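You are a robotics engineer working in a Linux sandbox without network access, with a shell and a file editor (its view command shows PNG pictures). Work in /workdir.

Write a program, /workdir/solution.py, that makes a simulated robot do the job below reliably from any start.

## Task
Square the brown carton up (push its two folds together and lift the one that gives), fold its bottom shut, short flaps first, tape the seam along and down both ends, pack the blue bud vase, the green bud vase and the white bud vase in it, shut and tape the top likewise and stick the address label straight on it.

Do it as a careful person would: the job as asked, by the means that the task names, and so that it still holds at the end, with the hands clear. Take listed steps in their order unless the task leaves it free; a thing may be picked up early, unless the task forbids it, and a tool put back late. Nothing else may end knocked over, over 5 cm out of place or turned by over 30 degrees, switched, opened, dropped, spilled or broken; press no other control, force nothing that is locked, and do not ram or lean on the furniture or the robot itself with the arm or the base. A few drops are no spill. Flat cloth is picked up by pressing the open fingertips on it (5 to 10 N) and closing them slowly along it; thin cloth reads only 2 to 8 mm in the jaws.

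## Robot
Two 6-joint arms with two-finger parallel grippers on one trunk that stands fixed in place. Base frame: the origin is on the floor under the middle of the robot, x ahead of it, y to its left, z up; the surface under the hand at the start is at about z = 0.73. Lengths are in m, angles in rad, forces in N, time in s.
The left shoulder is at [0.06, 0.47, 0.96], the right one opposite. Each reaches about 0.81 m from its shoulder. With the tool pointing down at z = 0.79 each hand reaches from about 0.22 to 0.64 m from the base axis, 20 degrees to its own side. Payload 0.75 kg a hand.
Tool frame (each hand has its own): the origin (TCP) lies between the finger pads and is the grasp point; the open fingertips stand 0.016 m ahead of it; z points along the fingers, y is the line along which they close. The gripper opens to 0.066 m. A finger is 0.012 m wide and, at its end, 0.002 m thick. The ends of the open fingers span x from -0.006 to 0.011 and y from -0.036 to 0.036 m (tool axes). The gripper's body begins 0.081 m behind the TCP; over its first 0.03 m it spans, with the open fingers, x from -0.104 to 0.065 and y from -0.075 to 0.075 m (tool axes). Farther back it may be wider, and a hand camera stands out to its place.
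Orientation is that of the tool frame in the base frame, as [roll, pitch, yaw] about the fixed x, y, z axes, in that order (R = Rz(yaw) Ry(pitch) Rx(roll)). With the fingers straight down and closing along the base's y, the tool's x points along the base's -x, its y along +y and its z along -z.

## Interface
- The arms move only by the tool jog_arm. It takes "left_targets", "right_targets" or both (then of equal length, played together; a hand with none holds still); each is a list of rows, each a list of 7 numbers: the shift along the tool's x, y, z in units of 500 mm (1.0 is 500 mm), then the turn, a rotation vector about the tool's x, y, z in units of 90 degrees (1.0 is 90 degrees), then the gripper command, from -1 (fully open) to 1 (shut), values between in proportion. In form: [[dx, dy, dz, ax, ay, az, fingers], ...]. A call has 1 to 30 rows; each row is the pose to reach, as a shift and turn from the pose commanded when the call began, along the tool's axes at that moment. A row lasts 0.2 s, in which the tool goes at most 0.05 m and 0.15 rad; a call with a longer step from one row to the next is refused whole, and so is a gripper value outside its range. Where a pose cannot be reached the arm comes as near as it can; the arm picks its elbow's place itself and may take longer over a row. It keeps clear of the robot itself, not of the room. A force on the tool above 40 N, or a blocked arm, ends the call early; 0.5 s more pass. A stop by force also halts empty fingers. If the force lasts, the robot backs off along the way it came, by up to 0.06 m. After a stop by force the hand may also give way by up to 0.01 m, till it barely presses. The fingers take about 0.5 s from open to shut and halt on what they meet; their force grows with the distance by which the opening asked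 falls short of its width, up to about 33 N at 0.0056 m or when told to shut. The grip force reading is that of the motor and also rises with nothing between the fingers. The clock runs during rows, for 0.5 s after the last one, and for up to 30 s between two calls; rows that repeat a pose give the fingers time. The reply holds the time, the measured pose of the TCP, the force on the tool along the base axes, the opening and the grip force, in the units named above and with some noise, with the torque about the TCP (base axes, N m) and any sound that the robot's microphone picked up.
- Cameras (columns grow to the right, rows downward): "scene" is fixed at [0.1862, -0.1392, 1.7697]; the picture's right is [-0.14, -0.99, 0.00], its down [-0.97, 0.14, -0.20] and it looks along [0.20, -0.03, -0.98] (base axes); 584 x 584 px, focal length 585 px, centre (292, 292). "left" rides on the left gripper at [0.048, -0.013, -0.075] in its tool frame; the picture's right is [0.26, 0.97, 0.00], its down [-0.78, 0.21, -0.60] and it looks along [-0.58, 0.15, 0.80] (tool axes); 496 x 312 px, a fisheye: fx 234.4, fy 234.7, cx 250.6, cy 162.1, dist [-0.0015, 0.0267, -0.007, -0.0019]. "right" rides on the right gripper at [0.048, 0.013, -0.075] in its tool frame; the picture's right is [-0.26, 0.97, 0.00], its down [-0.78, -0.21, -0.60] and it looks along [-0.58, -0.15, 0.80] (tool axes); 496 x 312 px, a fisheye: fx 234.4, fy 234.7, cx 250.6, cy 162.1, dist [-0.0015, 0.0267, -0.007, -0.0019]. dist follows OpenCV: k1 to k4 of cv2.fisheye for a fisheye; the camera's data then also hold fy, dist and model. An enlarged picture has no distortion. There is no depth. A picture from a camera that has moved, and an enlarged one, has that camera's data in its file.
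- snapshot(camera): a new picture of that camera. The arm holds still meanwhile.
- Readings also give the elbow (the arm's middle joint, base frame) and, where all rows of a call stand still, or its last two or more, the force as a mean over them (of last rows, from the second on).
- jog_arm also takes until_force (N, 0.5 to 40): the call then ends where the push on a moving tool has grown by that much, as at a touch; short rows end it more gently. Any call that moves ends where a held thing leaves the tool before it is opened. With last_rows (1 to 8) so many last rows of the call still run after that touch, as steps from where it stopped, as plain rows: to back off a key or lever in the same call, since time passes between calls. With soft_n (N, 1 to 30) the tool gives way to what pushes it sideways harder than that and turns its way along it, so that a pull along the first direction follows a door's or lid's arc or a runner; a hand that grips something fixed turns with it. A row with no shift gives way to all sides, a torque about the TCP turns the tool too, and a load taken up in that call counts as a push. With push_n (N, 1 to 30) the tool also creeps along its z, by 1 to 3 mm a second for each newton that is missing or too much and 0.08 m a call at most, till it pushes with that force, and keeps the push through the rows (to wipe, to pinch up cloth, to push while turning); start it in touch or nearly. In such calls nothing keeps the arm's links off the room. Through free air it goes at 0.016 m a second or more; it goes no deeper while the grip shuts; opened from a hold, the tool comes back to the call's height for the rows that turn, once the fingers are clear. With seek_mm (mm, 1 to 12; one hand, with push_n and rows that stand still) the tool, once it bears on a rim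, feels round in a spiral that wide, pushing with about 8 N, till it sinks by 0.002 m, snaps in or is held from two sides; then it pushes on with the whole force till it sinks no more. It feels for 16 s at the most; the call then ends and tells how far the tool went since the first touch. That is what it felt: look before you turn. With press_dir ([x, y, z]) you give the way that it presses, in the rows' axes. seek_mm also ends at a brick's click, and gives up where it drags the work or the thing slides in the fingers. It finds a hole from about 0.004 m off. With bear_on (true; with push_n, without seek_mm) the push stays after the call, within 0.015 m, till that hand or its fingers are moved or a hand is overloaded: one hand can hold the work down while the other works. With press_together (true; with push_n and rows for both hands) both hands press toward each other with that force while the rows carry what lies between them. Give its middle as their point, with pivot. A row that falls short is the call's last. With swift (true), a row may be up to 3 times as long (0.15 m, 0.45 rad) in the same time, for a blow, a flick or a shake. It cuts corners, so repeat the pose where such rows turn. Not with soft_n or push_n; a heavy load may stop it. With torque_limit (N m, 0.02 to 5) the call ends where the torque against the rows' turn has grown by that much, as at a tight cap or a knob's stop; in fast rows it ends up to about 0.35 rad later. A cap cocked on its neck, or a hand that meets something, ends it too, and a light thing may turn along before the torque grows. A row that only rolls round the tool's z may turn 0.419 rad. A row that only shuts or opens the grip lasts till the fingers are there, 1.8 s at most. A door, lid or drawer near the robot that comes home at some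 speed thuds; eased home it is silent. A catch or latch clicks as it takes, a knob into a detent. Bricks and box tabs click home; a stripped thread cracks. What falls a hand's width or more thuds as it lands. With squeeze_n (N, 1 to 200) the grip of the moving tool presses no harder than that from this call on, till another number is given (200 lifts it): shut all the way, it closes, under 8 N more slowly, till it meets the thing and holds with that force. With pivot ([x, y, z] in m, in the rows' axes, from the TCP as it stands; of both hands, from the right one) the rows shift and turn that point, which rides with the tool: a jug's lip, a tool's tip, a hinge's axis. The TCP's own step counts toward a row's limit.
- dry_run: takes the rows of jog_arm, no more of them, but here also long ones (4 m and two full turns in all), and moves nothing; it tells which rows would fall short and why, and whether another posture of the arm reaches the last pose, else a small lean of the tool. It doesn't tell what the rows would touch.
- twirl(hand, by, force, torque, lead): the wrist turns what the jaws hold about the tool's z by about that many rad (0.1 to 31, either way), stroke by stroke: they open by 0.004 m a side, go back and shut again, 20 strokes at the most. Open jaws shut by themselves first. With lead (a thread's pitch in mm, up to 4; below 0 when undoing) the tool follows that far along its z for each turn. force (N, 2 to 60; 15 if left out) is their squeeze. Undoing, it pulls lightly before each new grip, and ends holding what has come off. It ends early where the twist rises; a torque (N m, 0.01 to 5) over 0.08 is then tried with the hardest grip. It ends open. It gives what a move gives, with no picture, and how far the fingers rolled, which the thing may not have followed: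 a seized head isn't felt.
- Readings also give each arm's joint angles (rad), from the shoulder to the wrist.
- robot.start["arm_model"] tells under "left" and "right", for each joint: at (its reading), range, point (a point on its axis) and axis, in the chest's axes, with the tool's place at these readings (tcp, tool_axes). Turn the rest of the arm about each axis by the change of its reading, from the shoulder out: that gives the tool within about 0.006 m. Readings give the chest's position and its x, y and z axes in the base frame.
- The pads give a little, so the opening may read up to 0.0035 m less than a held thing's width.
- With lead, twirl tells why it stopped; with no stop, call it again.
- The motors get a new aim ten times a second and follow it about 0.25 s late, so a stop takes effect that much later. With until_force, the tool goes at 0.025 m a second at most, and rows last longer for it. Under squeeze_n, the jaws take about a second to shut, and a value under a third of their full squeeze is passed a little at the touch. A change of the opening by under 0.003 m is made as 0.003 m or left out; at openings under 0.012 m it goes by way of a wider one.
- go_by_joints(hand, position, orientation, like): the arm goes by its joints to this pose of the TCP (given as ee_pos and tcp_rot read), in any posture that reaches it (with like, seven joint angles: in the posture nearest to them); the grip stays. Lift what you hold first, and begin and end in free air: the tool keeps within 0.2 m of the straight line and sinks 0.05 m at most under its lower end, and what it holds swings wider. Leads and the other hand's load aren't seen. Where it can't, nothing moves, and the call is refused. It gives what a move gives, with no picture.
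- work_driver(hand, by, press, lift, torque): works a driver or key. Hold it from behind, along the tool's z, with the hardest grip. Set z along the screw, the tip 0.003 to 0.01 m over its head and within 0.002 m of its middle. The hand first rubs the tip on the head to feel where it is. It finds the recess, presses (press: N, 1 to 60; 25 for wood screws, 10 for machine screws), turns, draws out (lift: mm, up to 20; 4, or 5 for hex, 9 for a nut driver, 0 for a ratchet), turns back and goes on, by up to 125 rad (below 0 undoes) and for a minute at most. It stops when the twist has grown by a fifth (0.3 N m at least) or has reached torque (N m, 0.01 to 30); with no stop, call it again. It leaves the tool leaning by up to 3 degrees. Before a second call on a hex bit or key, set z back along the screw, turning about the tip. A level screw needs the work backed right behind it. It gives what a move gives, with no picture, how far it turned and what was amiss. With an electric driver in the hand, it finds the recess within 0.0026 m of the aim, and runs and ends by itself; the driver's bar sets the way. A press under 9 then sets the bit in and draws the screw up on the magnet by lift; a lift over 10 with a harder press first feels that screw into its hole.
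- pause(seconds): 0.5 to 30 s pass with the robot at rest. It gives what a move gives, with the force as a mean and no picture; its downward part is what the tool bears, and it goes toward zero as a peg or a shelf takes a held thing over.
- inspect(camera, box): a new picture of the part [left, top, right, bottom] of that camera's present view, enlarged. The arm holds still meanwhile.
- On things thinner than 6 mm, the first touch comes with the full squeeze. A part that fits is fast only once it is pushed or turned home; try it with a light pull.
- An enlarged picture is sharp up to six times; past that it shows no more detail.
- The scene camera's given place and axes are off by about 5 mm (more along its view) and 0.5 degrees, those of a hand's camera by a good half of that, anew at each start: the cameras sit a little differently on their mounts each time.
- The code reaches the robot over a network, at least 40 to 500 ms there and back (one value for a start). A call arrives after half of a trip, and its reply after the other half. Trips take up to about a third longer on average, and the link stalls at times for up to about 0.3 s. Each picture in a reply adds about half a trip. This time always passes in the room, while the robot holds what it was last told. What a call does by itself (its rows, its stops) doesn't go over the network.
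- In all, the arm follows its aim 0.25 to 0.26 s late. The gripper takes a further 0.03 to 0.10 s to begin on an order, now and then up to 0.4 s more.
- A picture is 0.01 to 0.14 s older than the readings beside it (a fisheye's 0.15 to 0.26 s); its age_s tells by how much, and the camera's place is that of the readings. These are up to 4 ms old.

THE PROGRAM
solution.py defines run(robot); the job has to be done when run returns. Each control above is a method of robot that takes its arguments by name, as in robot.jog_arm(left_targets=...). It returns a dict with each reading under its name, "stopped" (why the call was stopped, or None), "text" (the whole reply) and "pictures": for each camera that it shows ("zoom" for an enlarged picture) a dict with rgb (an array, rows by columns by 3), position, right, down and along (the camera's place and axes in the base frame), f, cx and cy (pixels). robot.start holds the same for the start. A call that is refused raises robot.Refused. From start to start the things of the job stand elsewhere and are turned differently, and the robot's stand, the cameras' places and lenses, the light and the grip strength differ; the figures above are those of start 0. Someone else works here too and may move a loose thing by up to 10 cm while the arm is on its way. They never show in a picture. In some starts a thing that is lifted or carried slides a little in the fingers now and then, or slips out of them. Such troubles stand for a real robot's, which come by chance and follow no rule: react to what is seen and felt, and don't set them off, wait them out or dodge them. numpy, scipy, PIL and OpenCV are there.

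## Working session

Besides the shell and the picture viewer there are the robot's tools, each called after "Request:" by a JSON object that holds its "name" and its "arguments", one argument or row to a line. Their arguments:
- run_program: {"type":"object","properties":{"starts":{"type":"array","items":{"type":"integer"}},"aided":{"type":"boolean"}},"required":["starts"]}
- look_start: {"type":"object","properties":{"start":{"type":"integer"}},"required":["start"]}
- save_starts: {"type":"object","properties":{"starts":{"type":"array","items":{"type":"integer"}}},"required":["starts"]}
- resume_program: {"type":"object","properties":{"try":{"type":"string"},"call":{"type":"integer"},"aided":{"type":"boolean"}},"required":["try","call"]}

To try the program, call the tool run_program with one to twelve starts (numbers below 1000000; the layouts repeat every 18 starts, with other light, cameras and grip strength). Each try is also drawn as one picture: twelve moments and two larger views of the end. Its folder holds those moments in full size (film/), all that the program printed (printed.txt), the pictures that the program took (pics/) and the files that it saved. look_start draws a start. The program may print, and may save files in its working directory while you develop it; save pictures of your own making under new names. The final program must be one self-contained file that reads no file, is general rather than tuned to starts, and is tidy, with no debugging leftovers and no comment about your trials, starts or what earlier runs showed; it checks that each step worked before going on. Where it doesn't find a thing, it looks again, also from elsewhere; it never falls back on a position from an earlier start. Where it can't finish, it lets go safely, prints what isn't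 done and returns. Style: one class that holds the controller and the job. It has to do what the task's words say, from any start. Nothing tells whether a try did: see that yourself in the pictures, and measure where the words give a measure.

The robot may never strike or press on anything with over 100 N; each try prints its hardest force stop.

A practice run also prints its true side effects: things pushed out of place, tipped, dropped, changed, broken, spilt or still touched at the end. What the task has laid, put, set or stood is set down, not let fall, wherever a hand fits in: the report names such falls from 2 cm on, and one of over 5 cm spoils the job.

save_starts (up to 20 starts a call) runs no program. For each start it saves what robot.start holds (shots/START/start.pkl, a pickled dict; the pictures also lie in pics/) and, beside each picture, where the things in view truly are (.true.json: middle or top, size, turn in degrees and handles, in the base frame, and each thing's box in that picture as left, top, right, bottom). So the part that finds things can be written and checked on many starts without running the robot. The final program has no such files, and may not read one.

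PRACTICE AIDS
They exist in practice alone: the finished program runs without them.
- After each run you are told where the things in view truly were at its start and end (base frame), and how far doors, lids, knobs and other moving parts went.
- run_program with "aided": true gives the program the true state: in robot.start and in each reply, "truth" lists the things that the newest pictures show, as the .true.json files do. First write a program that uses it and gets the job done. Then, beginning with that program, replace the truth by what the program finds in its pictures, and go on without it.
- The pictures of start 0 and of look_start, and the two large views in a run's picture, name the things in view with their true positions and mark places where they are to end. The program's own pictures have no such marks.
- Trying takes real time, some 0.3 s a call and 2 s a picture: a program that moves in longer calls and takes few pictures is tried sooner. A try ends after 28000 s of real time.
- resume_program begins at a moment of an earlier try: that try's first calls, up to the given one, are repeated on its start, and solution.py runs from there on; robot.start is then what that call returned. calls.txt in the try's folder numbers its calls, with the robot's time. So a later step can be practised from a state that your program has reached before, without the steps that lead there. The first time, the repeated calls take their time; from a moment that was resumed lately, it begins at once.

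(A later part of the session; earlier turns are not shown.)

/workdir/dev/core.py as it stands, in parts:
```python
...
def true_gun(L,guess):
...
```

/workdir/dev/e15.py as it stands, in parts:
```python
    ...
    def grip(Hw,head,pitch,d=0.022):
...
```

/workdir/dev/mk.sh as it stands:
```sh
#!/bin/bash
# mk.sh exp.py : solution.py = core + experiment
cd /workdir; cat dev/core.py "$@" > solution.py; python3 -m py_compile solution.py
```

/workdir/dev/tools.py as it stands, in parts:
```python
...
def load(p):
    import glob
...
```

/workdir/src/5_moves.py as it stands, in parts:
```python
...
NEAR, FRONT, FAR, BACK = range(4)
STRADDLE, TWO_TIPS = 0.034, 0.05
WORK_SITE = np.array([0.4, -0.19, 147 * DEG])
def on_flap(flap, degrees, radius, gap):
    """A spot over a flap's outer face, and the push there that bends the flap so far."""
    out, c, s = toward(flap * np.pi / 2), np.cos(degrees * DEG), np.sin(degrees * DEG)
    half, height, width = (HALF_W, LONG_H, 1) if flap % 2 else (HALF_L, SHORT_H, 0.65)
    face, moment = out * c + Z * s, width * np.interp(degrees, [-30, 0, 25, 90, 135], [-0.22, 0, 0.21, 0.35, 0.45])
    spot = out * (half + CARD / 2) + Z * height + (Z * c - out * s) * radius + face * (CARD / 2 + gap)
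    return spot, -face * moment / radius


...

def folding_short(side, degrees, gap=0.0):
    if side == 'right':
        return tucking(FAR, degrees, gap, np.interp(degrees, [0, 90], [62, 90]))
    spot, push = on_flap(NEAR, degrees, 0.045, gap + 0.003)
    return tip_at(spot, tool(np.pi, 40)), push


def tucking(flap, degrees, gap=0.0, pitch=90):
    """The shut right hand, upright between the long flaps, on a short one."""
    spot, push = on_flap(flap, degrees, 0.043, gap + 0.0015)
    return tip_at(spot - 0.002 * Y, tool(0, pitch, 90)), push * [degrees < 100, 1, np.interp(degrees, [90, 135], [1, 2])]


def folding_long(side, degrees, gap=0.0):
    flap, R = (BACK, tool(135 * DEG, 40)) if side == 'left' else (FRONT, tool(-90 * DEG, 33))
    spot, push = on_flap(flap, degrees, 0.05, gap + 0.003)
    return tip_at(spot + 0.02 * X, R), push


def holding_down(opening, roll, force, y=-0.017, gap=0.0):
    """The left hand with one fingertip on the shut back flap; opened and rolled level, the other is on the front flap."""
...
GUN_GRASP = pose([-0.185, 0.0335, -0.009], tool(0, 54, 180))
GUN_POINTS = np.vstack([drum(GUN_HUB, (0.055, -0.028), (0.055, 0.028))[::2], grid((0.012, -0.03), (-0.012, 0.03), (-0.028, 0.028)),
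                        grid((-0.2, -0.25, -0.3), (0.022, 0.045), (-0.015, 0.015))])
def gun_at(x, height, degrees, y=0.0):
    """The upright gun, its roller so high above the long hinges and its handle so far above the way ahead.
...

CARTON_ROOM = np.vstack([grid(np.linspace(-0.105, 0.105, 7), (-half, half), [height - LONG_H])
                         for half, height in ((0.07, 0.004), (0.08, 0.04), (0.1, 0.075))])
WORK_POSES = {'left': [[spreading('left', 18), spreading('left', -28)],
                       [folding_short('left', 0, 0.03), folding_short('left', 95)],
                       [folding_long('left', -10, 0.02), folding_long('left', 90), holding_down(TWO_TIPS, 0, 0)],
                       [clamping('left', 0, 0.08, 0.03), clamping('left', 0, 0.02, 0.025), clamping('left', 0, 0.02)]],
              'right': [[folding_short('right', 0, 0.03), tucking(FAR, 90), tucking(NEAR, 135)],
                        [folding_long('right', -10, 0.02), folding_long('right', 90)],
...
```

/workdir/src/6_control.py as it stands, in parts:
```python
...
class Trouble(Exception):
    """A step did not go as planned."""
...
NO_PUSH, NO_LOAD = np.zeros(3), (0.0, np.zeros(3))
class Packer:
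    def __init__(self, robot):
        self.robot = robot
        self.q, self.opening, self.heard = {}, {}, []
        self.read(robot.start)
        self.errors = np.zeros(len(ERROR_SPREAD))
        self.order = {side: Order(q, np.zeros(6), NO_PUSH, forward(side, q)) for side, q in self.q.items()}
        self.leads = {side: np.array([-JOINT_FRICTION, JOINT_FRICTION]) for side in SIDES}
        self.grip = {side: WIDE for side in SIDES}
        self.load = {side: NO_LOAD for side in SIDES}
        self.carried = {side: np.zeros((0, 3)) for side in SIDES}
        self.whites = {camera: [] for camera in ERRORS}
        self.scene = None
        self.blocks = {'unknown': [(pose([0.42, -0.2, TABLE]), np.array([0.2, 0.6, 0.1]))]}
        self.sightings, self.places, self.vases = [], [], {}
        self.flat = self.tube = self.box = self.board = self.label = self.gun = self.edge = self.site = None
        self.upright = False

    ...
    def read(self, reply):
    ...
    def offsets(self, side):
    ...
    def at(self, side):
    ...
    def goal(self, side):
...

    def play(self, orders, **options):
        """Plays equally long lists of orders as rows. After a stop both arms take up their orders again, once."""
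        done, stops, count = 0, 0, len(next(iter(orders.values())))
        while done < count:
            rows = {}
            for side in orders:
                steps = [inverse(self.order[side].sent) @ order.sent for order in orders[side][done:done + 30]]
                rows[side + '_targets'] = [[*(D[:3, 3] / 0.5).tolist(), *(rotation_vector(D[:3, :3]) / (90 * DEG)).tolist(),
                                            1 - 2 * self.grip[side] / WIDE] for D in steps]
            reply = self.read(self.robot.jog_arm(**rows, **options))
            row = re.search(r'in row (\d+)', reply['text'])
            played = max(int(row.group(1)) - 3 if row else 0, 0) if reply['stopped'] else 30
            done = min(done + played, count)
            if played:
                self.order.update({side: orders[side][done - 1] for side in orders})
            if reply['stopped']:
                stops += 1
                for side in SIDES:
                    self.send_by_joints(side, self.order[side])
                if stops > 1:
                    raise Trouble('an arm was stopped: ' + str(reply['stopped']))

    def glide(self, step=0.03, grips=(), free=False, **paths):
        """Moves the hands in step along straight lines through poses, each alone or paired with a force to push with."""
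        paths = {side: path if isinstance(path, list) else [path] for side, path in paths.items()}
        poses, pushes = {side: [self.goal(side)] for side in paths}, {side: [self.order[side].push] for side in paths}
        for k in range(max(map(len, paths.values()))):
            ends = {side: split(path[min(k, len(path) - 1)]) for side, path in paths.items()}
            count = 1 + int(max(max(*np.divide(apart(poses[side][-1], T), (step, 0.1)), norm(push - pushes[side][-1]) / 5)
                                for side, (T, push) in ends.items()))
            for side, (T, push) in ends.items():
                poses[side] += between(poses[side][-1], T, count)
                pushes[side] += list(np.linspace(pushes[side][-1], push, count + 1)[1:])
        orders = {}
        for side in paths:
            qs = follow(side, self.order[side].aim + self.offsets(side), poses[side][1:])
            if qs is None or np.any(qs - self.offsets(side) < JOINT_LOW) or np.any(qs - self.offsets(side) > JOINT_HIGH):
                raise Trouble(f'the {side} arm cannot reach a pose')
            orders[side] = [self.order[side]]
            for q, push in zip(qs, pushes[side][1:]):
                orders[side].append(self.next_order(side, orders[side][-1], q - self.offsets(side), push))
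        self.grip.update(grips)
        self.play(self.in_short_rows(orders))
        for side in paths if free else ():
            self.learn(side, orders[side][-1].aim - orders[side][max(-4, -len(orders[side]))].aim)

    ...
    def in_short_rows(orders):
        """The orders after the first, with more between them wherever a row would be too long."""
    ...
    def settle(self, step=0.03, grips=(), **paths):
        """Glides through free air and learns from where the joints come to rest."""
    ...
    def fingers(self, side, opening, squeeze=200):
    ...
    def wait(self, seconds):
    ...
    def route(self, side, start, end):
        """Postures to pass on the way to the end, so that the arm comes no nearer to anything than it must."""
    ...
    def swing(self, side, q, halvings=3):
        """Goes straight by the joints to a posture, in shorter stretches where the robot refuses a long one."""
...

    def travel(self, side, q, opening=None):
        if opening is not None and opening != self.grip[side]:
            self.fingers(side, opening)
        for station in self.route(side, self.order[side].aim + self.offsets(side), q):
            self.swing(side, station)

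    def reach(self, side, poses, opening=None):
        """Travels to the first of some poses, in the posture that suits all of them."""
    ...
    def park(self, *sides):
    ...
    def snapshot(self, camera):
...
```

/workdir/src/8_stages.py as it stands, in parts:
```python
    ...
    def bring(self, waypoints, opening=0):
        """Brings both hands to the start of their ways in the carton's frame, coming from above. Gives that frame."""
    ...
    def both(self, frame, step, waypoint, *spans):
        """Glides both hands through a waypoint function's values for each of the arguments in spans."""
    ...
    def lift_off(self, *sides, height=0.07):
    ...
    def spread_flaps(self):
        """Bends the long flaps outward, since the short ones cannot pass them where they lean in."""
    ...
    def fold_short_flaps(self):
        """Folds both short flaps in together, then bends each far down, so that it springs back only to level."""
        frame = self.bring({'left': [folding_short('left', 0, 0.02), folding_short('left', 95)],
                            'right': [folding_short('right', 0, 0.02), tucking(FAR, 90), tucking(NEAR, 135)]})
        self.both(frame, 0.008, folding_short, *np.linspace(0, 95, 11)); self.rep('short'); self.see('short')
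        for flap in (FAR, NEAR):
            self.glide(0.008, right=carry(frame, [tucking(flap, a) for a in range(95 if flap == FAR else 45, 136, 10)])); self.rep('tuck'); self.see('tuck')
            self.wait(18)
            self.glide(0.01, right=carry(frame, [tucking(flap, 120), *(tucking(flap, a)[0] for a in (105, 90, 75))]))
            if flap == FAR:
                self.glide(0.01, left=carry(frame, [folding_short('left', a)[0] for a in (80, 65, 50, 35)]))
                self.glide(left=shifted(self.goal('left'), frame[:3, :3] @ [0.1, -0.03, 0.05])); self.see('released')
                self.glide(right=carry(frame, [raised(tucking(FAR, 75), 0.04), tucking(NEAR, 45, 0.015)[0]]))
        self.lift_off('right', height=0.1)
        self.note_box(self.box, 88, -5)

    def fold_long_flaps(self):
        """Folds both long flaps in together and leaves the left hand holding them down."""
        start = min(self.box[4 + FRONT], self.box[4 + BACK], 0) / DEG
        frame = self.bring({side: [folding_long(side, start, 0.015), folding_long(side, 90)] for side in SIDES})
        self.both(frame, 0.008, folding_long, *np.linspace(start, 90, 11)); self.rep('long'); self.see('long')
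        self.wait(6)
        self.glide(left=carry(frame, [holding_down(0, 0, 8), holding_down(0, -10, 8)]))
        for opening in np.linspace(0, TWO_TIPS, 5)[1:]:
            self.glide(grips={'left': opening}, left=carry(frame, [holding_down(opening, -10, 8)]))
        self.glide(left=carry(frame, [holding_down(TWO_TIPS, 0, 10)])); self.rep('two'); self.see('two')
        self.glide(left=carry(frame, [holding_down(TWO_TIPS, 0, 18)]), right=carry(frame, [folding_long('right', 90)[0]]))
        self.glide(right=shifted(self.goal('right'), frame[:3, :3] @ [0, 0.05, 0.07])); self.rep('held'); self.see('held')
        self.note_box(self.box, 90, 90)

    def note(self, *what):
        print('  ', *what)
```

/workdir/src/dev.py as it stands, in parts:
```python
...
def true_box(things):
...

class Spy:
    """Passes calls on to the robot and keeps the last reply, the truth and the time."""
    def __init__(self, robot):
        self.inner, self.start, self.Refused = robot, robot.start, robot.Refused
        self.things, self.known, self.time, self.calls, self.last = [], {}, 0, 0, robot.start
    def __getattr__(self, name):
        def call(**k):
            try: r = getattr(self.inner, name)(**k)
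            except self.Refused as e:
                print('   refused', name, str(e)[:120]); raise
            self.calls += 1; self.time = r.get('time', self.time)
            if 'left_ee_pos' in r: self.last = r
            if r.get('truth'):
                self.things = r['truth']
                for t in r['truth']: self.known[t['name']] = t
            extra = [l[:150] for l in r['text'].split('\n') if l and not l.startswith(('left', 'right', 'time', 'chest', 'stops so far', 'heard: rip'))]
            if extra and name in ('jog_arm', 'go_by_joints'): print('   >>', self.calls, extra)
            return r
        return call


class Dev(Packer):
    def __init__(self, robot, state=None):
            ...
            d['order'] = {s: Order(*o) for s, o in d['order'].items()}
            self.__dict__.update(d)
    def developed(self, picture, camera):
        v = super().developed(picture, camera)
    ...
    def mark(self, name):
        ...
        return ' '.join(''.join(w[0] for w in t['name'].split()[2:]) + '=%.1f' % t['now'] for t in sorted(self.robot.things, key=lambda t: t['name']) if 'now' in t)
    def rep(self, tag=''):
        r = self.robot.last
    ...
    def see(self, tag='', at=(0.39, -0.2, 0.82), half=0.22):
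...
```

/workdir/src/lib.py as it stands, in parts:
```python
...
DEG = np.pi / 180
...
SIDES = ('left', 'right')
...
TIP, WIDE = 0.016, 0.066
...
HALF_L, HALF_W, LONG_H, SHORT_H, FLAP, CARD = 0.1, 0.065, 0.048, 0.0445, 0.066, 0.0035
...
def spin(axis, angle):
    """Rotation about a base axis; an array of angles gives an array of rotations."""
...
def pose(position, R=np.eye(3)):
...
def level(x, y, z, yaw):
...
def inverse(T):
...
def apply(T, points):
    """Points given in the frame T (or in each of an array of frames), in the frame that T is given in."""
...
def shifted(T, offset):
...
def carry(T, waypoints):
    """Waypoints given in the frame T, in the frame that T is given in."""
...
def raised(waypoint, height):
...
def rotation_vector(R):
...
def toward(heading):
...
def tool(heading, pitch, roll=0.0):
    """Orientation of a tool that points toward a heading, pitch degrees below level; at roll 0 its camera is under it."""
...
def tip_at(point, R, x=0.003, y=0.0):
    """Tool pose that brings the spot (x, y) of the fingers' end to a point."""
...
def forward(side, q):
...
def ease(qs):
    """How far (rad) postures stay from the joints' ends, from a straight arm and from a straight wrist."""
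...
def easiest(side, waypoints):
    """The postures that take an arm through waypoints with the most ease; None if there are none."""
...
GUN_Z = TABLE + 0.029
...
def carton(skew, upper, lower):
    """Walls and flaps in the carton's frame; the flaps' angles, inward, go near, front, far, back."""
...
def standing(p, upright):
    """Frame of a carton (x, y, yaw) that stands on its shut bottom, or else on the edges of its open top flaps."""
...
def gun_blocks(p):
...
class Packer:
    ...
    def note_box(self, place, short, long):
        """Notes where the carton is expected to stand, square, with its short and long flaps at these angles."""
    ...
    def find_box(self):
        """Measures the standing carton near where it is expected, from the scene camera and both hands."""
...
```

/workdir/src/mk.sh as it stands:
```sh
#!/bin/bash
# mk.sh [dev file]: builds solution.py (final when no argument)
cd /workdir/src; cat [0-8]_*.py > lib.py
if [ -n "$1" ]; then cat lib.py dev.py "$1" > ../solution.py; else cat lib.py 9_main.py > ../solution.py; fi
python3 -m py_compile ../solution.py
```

```bash
cd /workdir
cd src && python3 - <<'E'
s=open('5_moves.py').read()
old=s[s.index('def folding_short('):s.index('def folding_long(')]
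new='''def folding_short(side, degrees, gap=0.0):
    flap, R = (NEAR, tool(np.pi, 40)) if side == 'left' else (FAR, tool(0, np.interp(degrees, [0, 90], [62, 85]), 90))
    spot, push = on_flap(flap, degrees, 0.045, gap + 0.0025)
    return tip_at(spot, R), push


def tucking(flap, x, depth, force=0, opening=TUCK):
    """The right hand upright astride an end wall, its inner fingertip on the short flap so far from the middle."""
    return tip_at(toward(flap * np.pi / 2) * (x + opening / 2) + [0, -0.002, SHORT_H - depth], tool(0, 90, 90)), -Z * force


'''
s=s.replace(old,new).replace("STRADDLE, TWO_TIPS = 0.034, 0.05","STRADDLE, TUCK, TWO_TIPS = 0.034, 0.038, 0.05").replace("(HALF_L, SHORT_H, 0.65)","(HALF_L, SHORT_H, 0.45)")
s=s.replace("[folding_short('right', 0, 0.03), tucking(FAR, 90), tucking(NEAR, 135)]","[folding_short('right', 0, 0.03), tucking(FAR, 0.07, -0.05), tucking(NEAR, 0.07, 0.035)]")
s=s.replace('''CARTON_ROOM =''','''# The roller's way (x, height, the handle's angle) and the push along and down; the tape first has to stick to the far wall.
TAPE_WAYS = {
    'stick': [((-0.124, -0.0345, 108), (0, 0)), ((-0.116, -0.0345, 108), (0, 0)), ((-0.1155, -0.0345, 108), (6, 3)),
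              ((-0.124, -0.0345, 108), (0, 0)), ((-0.124, -0.0155, 108), (0, 0)), ((-0.116, -0.0155, 108), (0, 0)),
              ((-0.1155, -0.0155, 108), (6, 3)), ((-0.124, -0.0155, 108), (0, 0))],
    'far half': [((-0.124, 0.0245, 100), (0, 0)), ((-0.097, 0.0245, 88), (0, 0)), ((-0.097, 0.0155, 85), (0, 0)),
                 ((-0.097, 0.0135, 85), (0, 5)), ((-0.09, 0.0135, 85), (4, 5)), ((-0.01, 0.0135, 85), (4, 5))],
    'near half': [((0.02, 0.0135, 83), (4, 5)), ((0.055, 0.0135, 70), (4, 5)), ((0.095, 0.0135, 55), (4, 5)),
                  ((0.1, 0.0205, 50), (0, 0)), ((0.122, 0.0145, 40), (0, 0)), ((0.122, -0.0115, 32), (0, 0)),
                  ((0.116, -0.0115, 32), (0, 0)), ((0.1155, -0.0115, 32), (-6, 3)), ((0.1155, -0.0435, 30), (-6, 5))],
    'tear': [((0.125, -0.0435, 30), (0, 0)), ((0.19, 0.0365, 45), (0, 0))]}


def taping(name, grasp):
    return [(gun_at(*place) @ grasp, np.array([along, 0, -down])) for place, (along, down) in TAPE_WAYS[name]]


CARTON_ROOM =''')
open('5_moves.py','w').write(s)

s=open('6_control.py').read()
s=s.replace('''    def play(self, orders, **options):
        """Plays equally long lists of orders as rows. After a stop both arms take up their orders again, once."""
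        done, stops, count = 0, 0, len(next(iter(orders.values())))
''','''    def play(self, orders, grips=(), **options):
        """Plays equally long lists of orders as rows. After a stop both arms take up their orders again, once."""
        done, stops, count = 0, 0, len(next(iter(orders.values())))
        before = dict(self.grip)
        self.grip.update(grips)
        openings = {side: np.linspace(before[side], self.grip[side], count + 1)[1:] for side in orders}
''')
s=s.replace("""                                            1 - 2 * self.grip[side] / WIDE] for D in steps]""","""                                            1 - 2 * float(opening) / WIDE] for D, opening in zip(steps, openings[side][done:])]""")
s=s.replace("""        self.grip.update(grips)
        self.play(self.in_short_rows(orders))""","""        self.play(self.in_short_rows(orders), grips)""")
s=s.replace('''    def travel(self, side, q, opening=None):
        if opening is not None and opening != self.grip[side]:
            self.fingers(side, opening)
        for station in self.route(side, self.order[side].aim + self.offsets(side), q):
            self.swing(side, station)
''','''    def ferry(self, side, q):
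        """Glides gently to a posture along the way that the joints take."""
        start = self.order[side].aim + self.offsets(side)
        self.settle(0.04, **{side: list(forward(side, np.linspace(start, q, 2 + int(np.abs(q - start).max() / 0.09))[1:]))})
        if np.abs(self.q[side] + self.offsets(side) - q).max() > 0.3:
            self.swing(side, q)

    def travel(self, side, q, opening=None):
        if opening is not None and opening != self.grip[side]:
            self.fingers(side, opening)
        for station in self.route(side, self.order[side].aim + self.offsets(side), q):
            (self.ferry if self.load[side][0] else self.swing)(side, station)
''')
s=s.replace("        self.upright = False","        self.upright, self.grasp = False, GUN_GRASP")
open('6_control.py','w').write(s)

s=open('8_stages.py').read()
old=s[s.index("        frame = self.bring({'left': [folding_short('left', 0, 0.02)"):s.index("        self.note_box(self.box, 88, -5)")]
new='''        frame = self.bring({side: WORK_POSES[side][side == 'left'] for side in SIDES})
        self.both(frame, 0.008, folding_short, *np.linspace(0, 103, 12)); self.rep('short'); self.see('short')
        self.wait(4)
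        self.glide(0.01, right=carry(frame, [folding_short('right', a)[0] for a in (85, 70, 55, 40)]))
        for flap in (FAR, NEAR):
            self.glide(grips={'right': TUCK}, right=carry(frame, [tucking(flap, 0.07, -0.055)]))
            self.settle(0.01, right=carry(frame, [tucking(flap, 0.069, -0.035)])); self.see('over')
            self.glide(0.006, right=carry(frame, [tucking(flap, 0.066, 0, 3), tucking(flap, 0.066, 0.035, 7)])); self.rep('tuck'); self.see('tuck')
            self.wait(20)
            self.glide(0.006, {'right': 0.056}, right=carry(frame, [tucking(flap, 0.053, 0.012, 2, 0.056)]))
            self.glide(0.015, right=carry(frame, [tucking(flap, 0.052, -0.05, 0, 0.056)]))
            if flap == FAR:
                self.glide(0.01, left=carry(frame, [folding_short('left', a)[0] for a in (85, 70, 55, 40)]))
                self.glide(left=shifted(self.goal('left'), frame[:3, :3] @ [0.1, -0.03, 0.05])); self.see('released')
        self.lift_off('right')
'''
s=s.replace(old,new)
s=s.replace("""        for opening in np.linspace(0, TWO_TIPS, 5)[1:]:
            self.glide(grips={'left': opening}, left=carry(frame, [holding_down(opening, -10, 8)]))
""","""        self.glide(0.004, {'left': TWO_TIPS}, left=carry(frame, [holding_down(TWO_TIPS, -10, 8)]))
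""")
s=s.replace("""    def note(self, *what):""",'''    # ------------------------------------------------------------ taping

    def hold_gun(self, grasp):
        self.grasp, within = grasp, inverse(grasp)
        self.load['right'], self.carried['right'] = (0.4, apply(within, [-0.11, 0.04, 0])), apply(within, GUN_POINTS)

    def gun_way(self, place, grasp):
        """Postures from above the lying gun down to its handle. The hand may come a little askew, for its wrist's sake."""
        ways = []
        for skew in np.array([0, 4, -4, 8, -8]) * DEG:
            T = level(*place[:2], GUN_Z, place[2]) @ grasp
            T[:3, :3] = spin(2, skew) @ T[:3, :3]
            qs = easiest('right', [raised(T, height) for height in (0.12, 0.08, 0.04, 0)])
            ways += [] if qs is None else [(min(ease(qs), 0.1) - 0.2 * abs(skew), qs)]
        if not ways:
            raise Trouble('the tape gun is out of reach')
        return max(ways, key=lambda way: way[0])[1]

    def take_gun(self):
        qs = self.gun_way(self.gun, GUN_GRASP)
        high, _, near, down = forward('right', qs)
        self.travel('right', qs[0], 0.053); self.note('gun q', qs[0], qs[-1])
        self.settle(0.02, right=near)
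        self.snapshot('right')
        self.settle(0.01, right=down)
        self.fingers('right', 0)
        self.note('handle', self.opening['right'])
        self.hold_gun(GUN_GRASP)
        del self.blocks['gun']
        self.glide(0.012, right=high)
        self.snapshot('right')

    def put_gun(self):
        qs = self.gun_way(self.gun, self.grasp)
        high, _, near, down = forward('right', qs)
        self.travel('right', qs[0])
        self.settle(0.02, right=near)
        self.glide(0.005, right=down)
        self.load['right'], self.carried['right'] = NO_LOAD, np.zeros((0, 3))
        self.glide(right=down)
        self.fingers('right', 0.053)
        self.glide(right=high)
        self.blocks['gun'] = gun_blocks(self.gun)

    def tape_seam(self):
        """Runs the gun up the far wall, along the seam and down the near wall, while the left hand holds the carton."""
        frame = standing(self.box, self.upright)
        self.reach('right', carry(frame, [gun_at(-0.13, 0.05, 100, 0.06) @ self.grasp] + taping('stick', self.grasp)))
        self.snapshot('right'); self.see('gun', half=0.3); self.grasp_from_truth()
        self.settle(0.02, right=carry(frame, [gun_at(-0.14, 0.0, 108) @ self.grasp, gun_at(-0.13, -0.03, 108) @ self.grasp]))
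        self.glide(0.005, right=carry(frame, taping('stick', self.grasp))); self.snapshot('right'); self.see('stuck'); self.grasp_from_truth()
        self.glide(0.008, right=carry(frame, taping('far half', self.grasp))); self.snapshot('right'); self.see('half'); self.grasp_from_truth()
        self.glide(left=carry(frame, [holding_down(TWO_TIPS, 0, 0, gap=0.02)]))
        self.glide(0.01, {'left': 0.02}, left=carry(frame, [holding_down(0.02, 0, 0, -0.057, 0.02)]))
        self.glide(0.008, left=carry(frame, [holding_down(0.02, 0, force, -0.057) for force in (0, 14)])); self.rep('aside'); self.see('aside')
        self.glide(0.006, right=carry(frame, taping('near half', self.grasp))); self.snapshot('right'); self.see('down'); self.grasp_from_truth()
        self.glide(0.012, right=carry(frame, taping('tear', self.grasp)))
        self.glide(left=carry(frame, [holding_down(0.02, 0, 0, -0.057, 0.02), holding_down(0.02, 0, 0, -0.15, 0.08)]))
        self.glide(right=carry(frame, [gun_at(0.12, 0.06, 70, 0.03) @ self.grasp])); self.see('taped')

    def note(self, *what):''')
open('8_stages.py','w').write(s)
s=open('dev.py').read()
s=s.replace('''class Spy:''','''def true_gun(things, guess):
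    g = [t for t in things if t['name'] == 'red tape gun']
    if not g: return None
    g = g[0]
    def T(v): return pose(guess[:3, 3] + v[:3], Rotation.from_rotvec(v[3:]).as_matrix() @ guess[:3, :3])
    def f(v):
        G = T(v); x = G[:3, 0]
        r = [G[:3] @ [-0.1415, 0.051, 0, 1] - g['centre'], G[:3] @ [-0.2345, 0.0335, 0, 1] - g['handles'][0], [0.1 * (np.arccos(G[2, 2]) - g['tilt'] * DEG)], 0.002 * v[3:], [0.1 * (x[1] * np.cos(g['yaw'] * DEG) - x[0] * np.sin(g['yaw'] * DEG))]]
        r.append([0.5 * (np.abs(G[2, :3]) @ [0.307, 0.125, 0.058] - g['foot_top_z'][1] + g['foot_top_z'][0])])
        return np.concatenate(r)
    return T(min((least_squares(f, np.r_[0, 0, 0, guess[:3, 1] * a]) for a in (0.01, 0.3, -0.3)), key=lambda r: r.cost).x)


class Spy:''')
s=s.replace("    def rep(self, tag=''):","""    def grasp_from_truth(self):
        G0 = self.at('right') @ inverse(self.grasp); G = true_gun(self.robot.things, G0); B = true_box(self.robot.things)
        if G is None or B is None: return print('   gun unseen')
        G = shifted(G, standing(self.box, self.upright)[:3, 3] - B[:3, 3]) if not hasattr(self, 'gauge') else shifted(G, self.gauge)
        D = inverse(G0) @ G
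        print('    gun slip', np.round(rotation_vector(D[:3, :3]) / DEG, 1), np.round(D[:3, 3] * 1000), 'roller', apply(inverse(standing(self.box, self.upright)), G[:3, 3]) - LONG_H * Z, self.opening['right'], len(self.heard), self.heard[-1:])
        return G
    def rep(self, tag=''):""")
s=s.replace("            self.__dict__.update(d)","            self.__dict__.update(d)\n            if 'STOOD' in globals(): self.__dict__.update(STOOD)")
open('dev.py','w').write(s)
E
cat > x/flaps.py <<'E'
STATE='076_start3/stood'
def experiment(J):
    J.spread_flaps(); J.find_box()
    J.fold_short_flaps(); J.find_box(); J.see('short')
    J.fold_long_flaps(); J.mark('held')
    J.tag='gun'; J.take_gun(); J.tape_seam(); J.put_gun(); J.park(); J.see('end',half=0.14); J.mark('taped')
E
./mk.sh x/flaps.py; grep MARK ../runs/076_start3/printed.txt
```

```text
MARK stood call 159 t 256.4
MARK short call 226 t 383.2
MARK held call 247 t 415.4
```

```bash
cd /workdir; ls; ls src src/x; wc -l src/*.py
```

```text
__pycache__
dev
pics
runs
shots
solution.py
src
start0
view
src:
1_base.py
2_models.py
3_vision.py
4_calibration.py
5_moves.py
6_control.py
7_find.py
8_stages.py
dev.py
lib.py
mk.sh
t1.py
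t10.py
t11.py
t2.py
t3.py
t4.py
t5.py
t6.py
t7.py
t8.py
t9.py
t_util.py
x

src/x:
flaps.py
open.py
square.py
survey.py
   268 src/1_base.py
   121 src/2_models.py
   186 src/3_vision.py
    45 src/4_calibration.py
   252 src/5_moves.py
   249 src/6_control.py
   138 src/7_find.py
   250 src/8_stages.py
   108 src/dev.py
  1509 src/lib.py
     9 src/t1.py
     6 src/t10.py
    14 src/t11.py
    14 src/t2.py
    15 src/t3.py
    15 src/t4.py
    19 src/t5.py
    13 src/t6.py
     5 src/t7.py
    29 src/t8.py
     7 src/t9.py
    28 src/t_util.py
  3300 total
```

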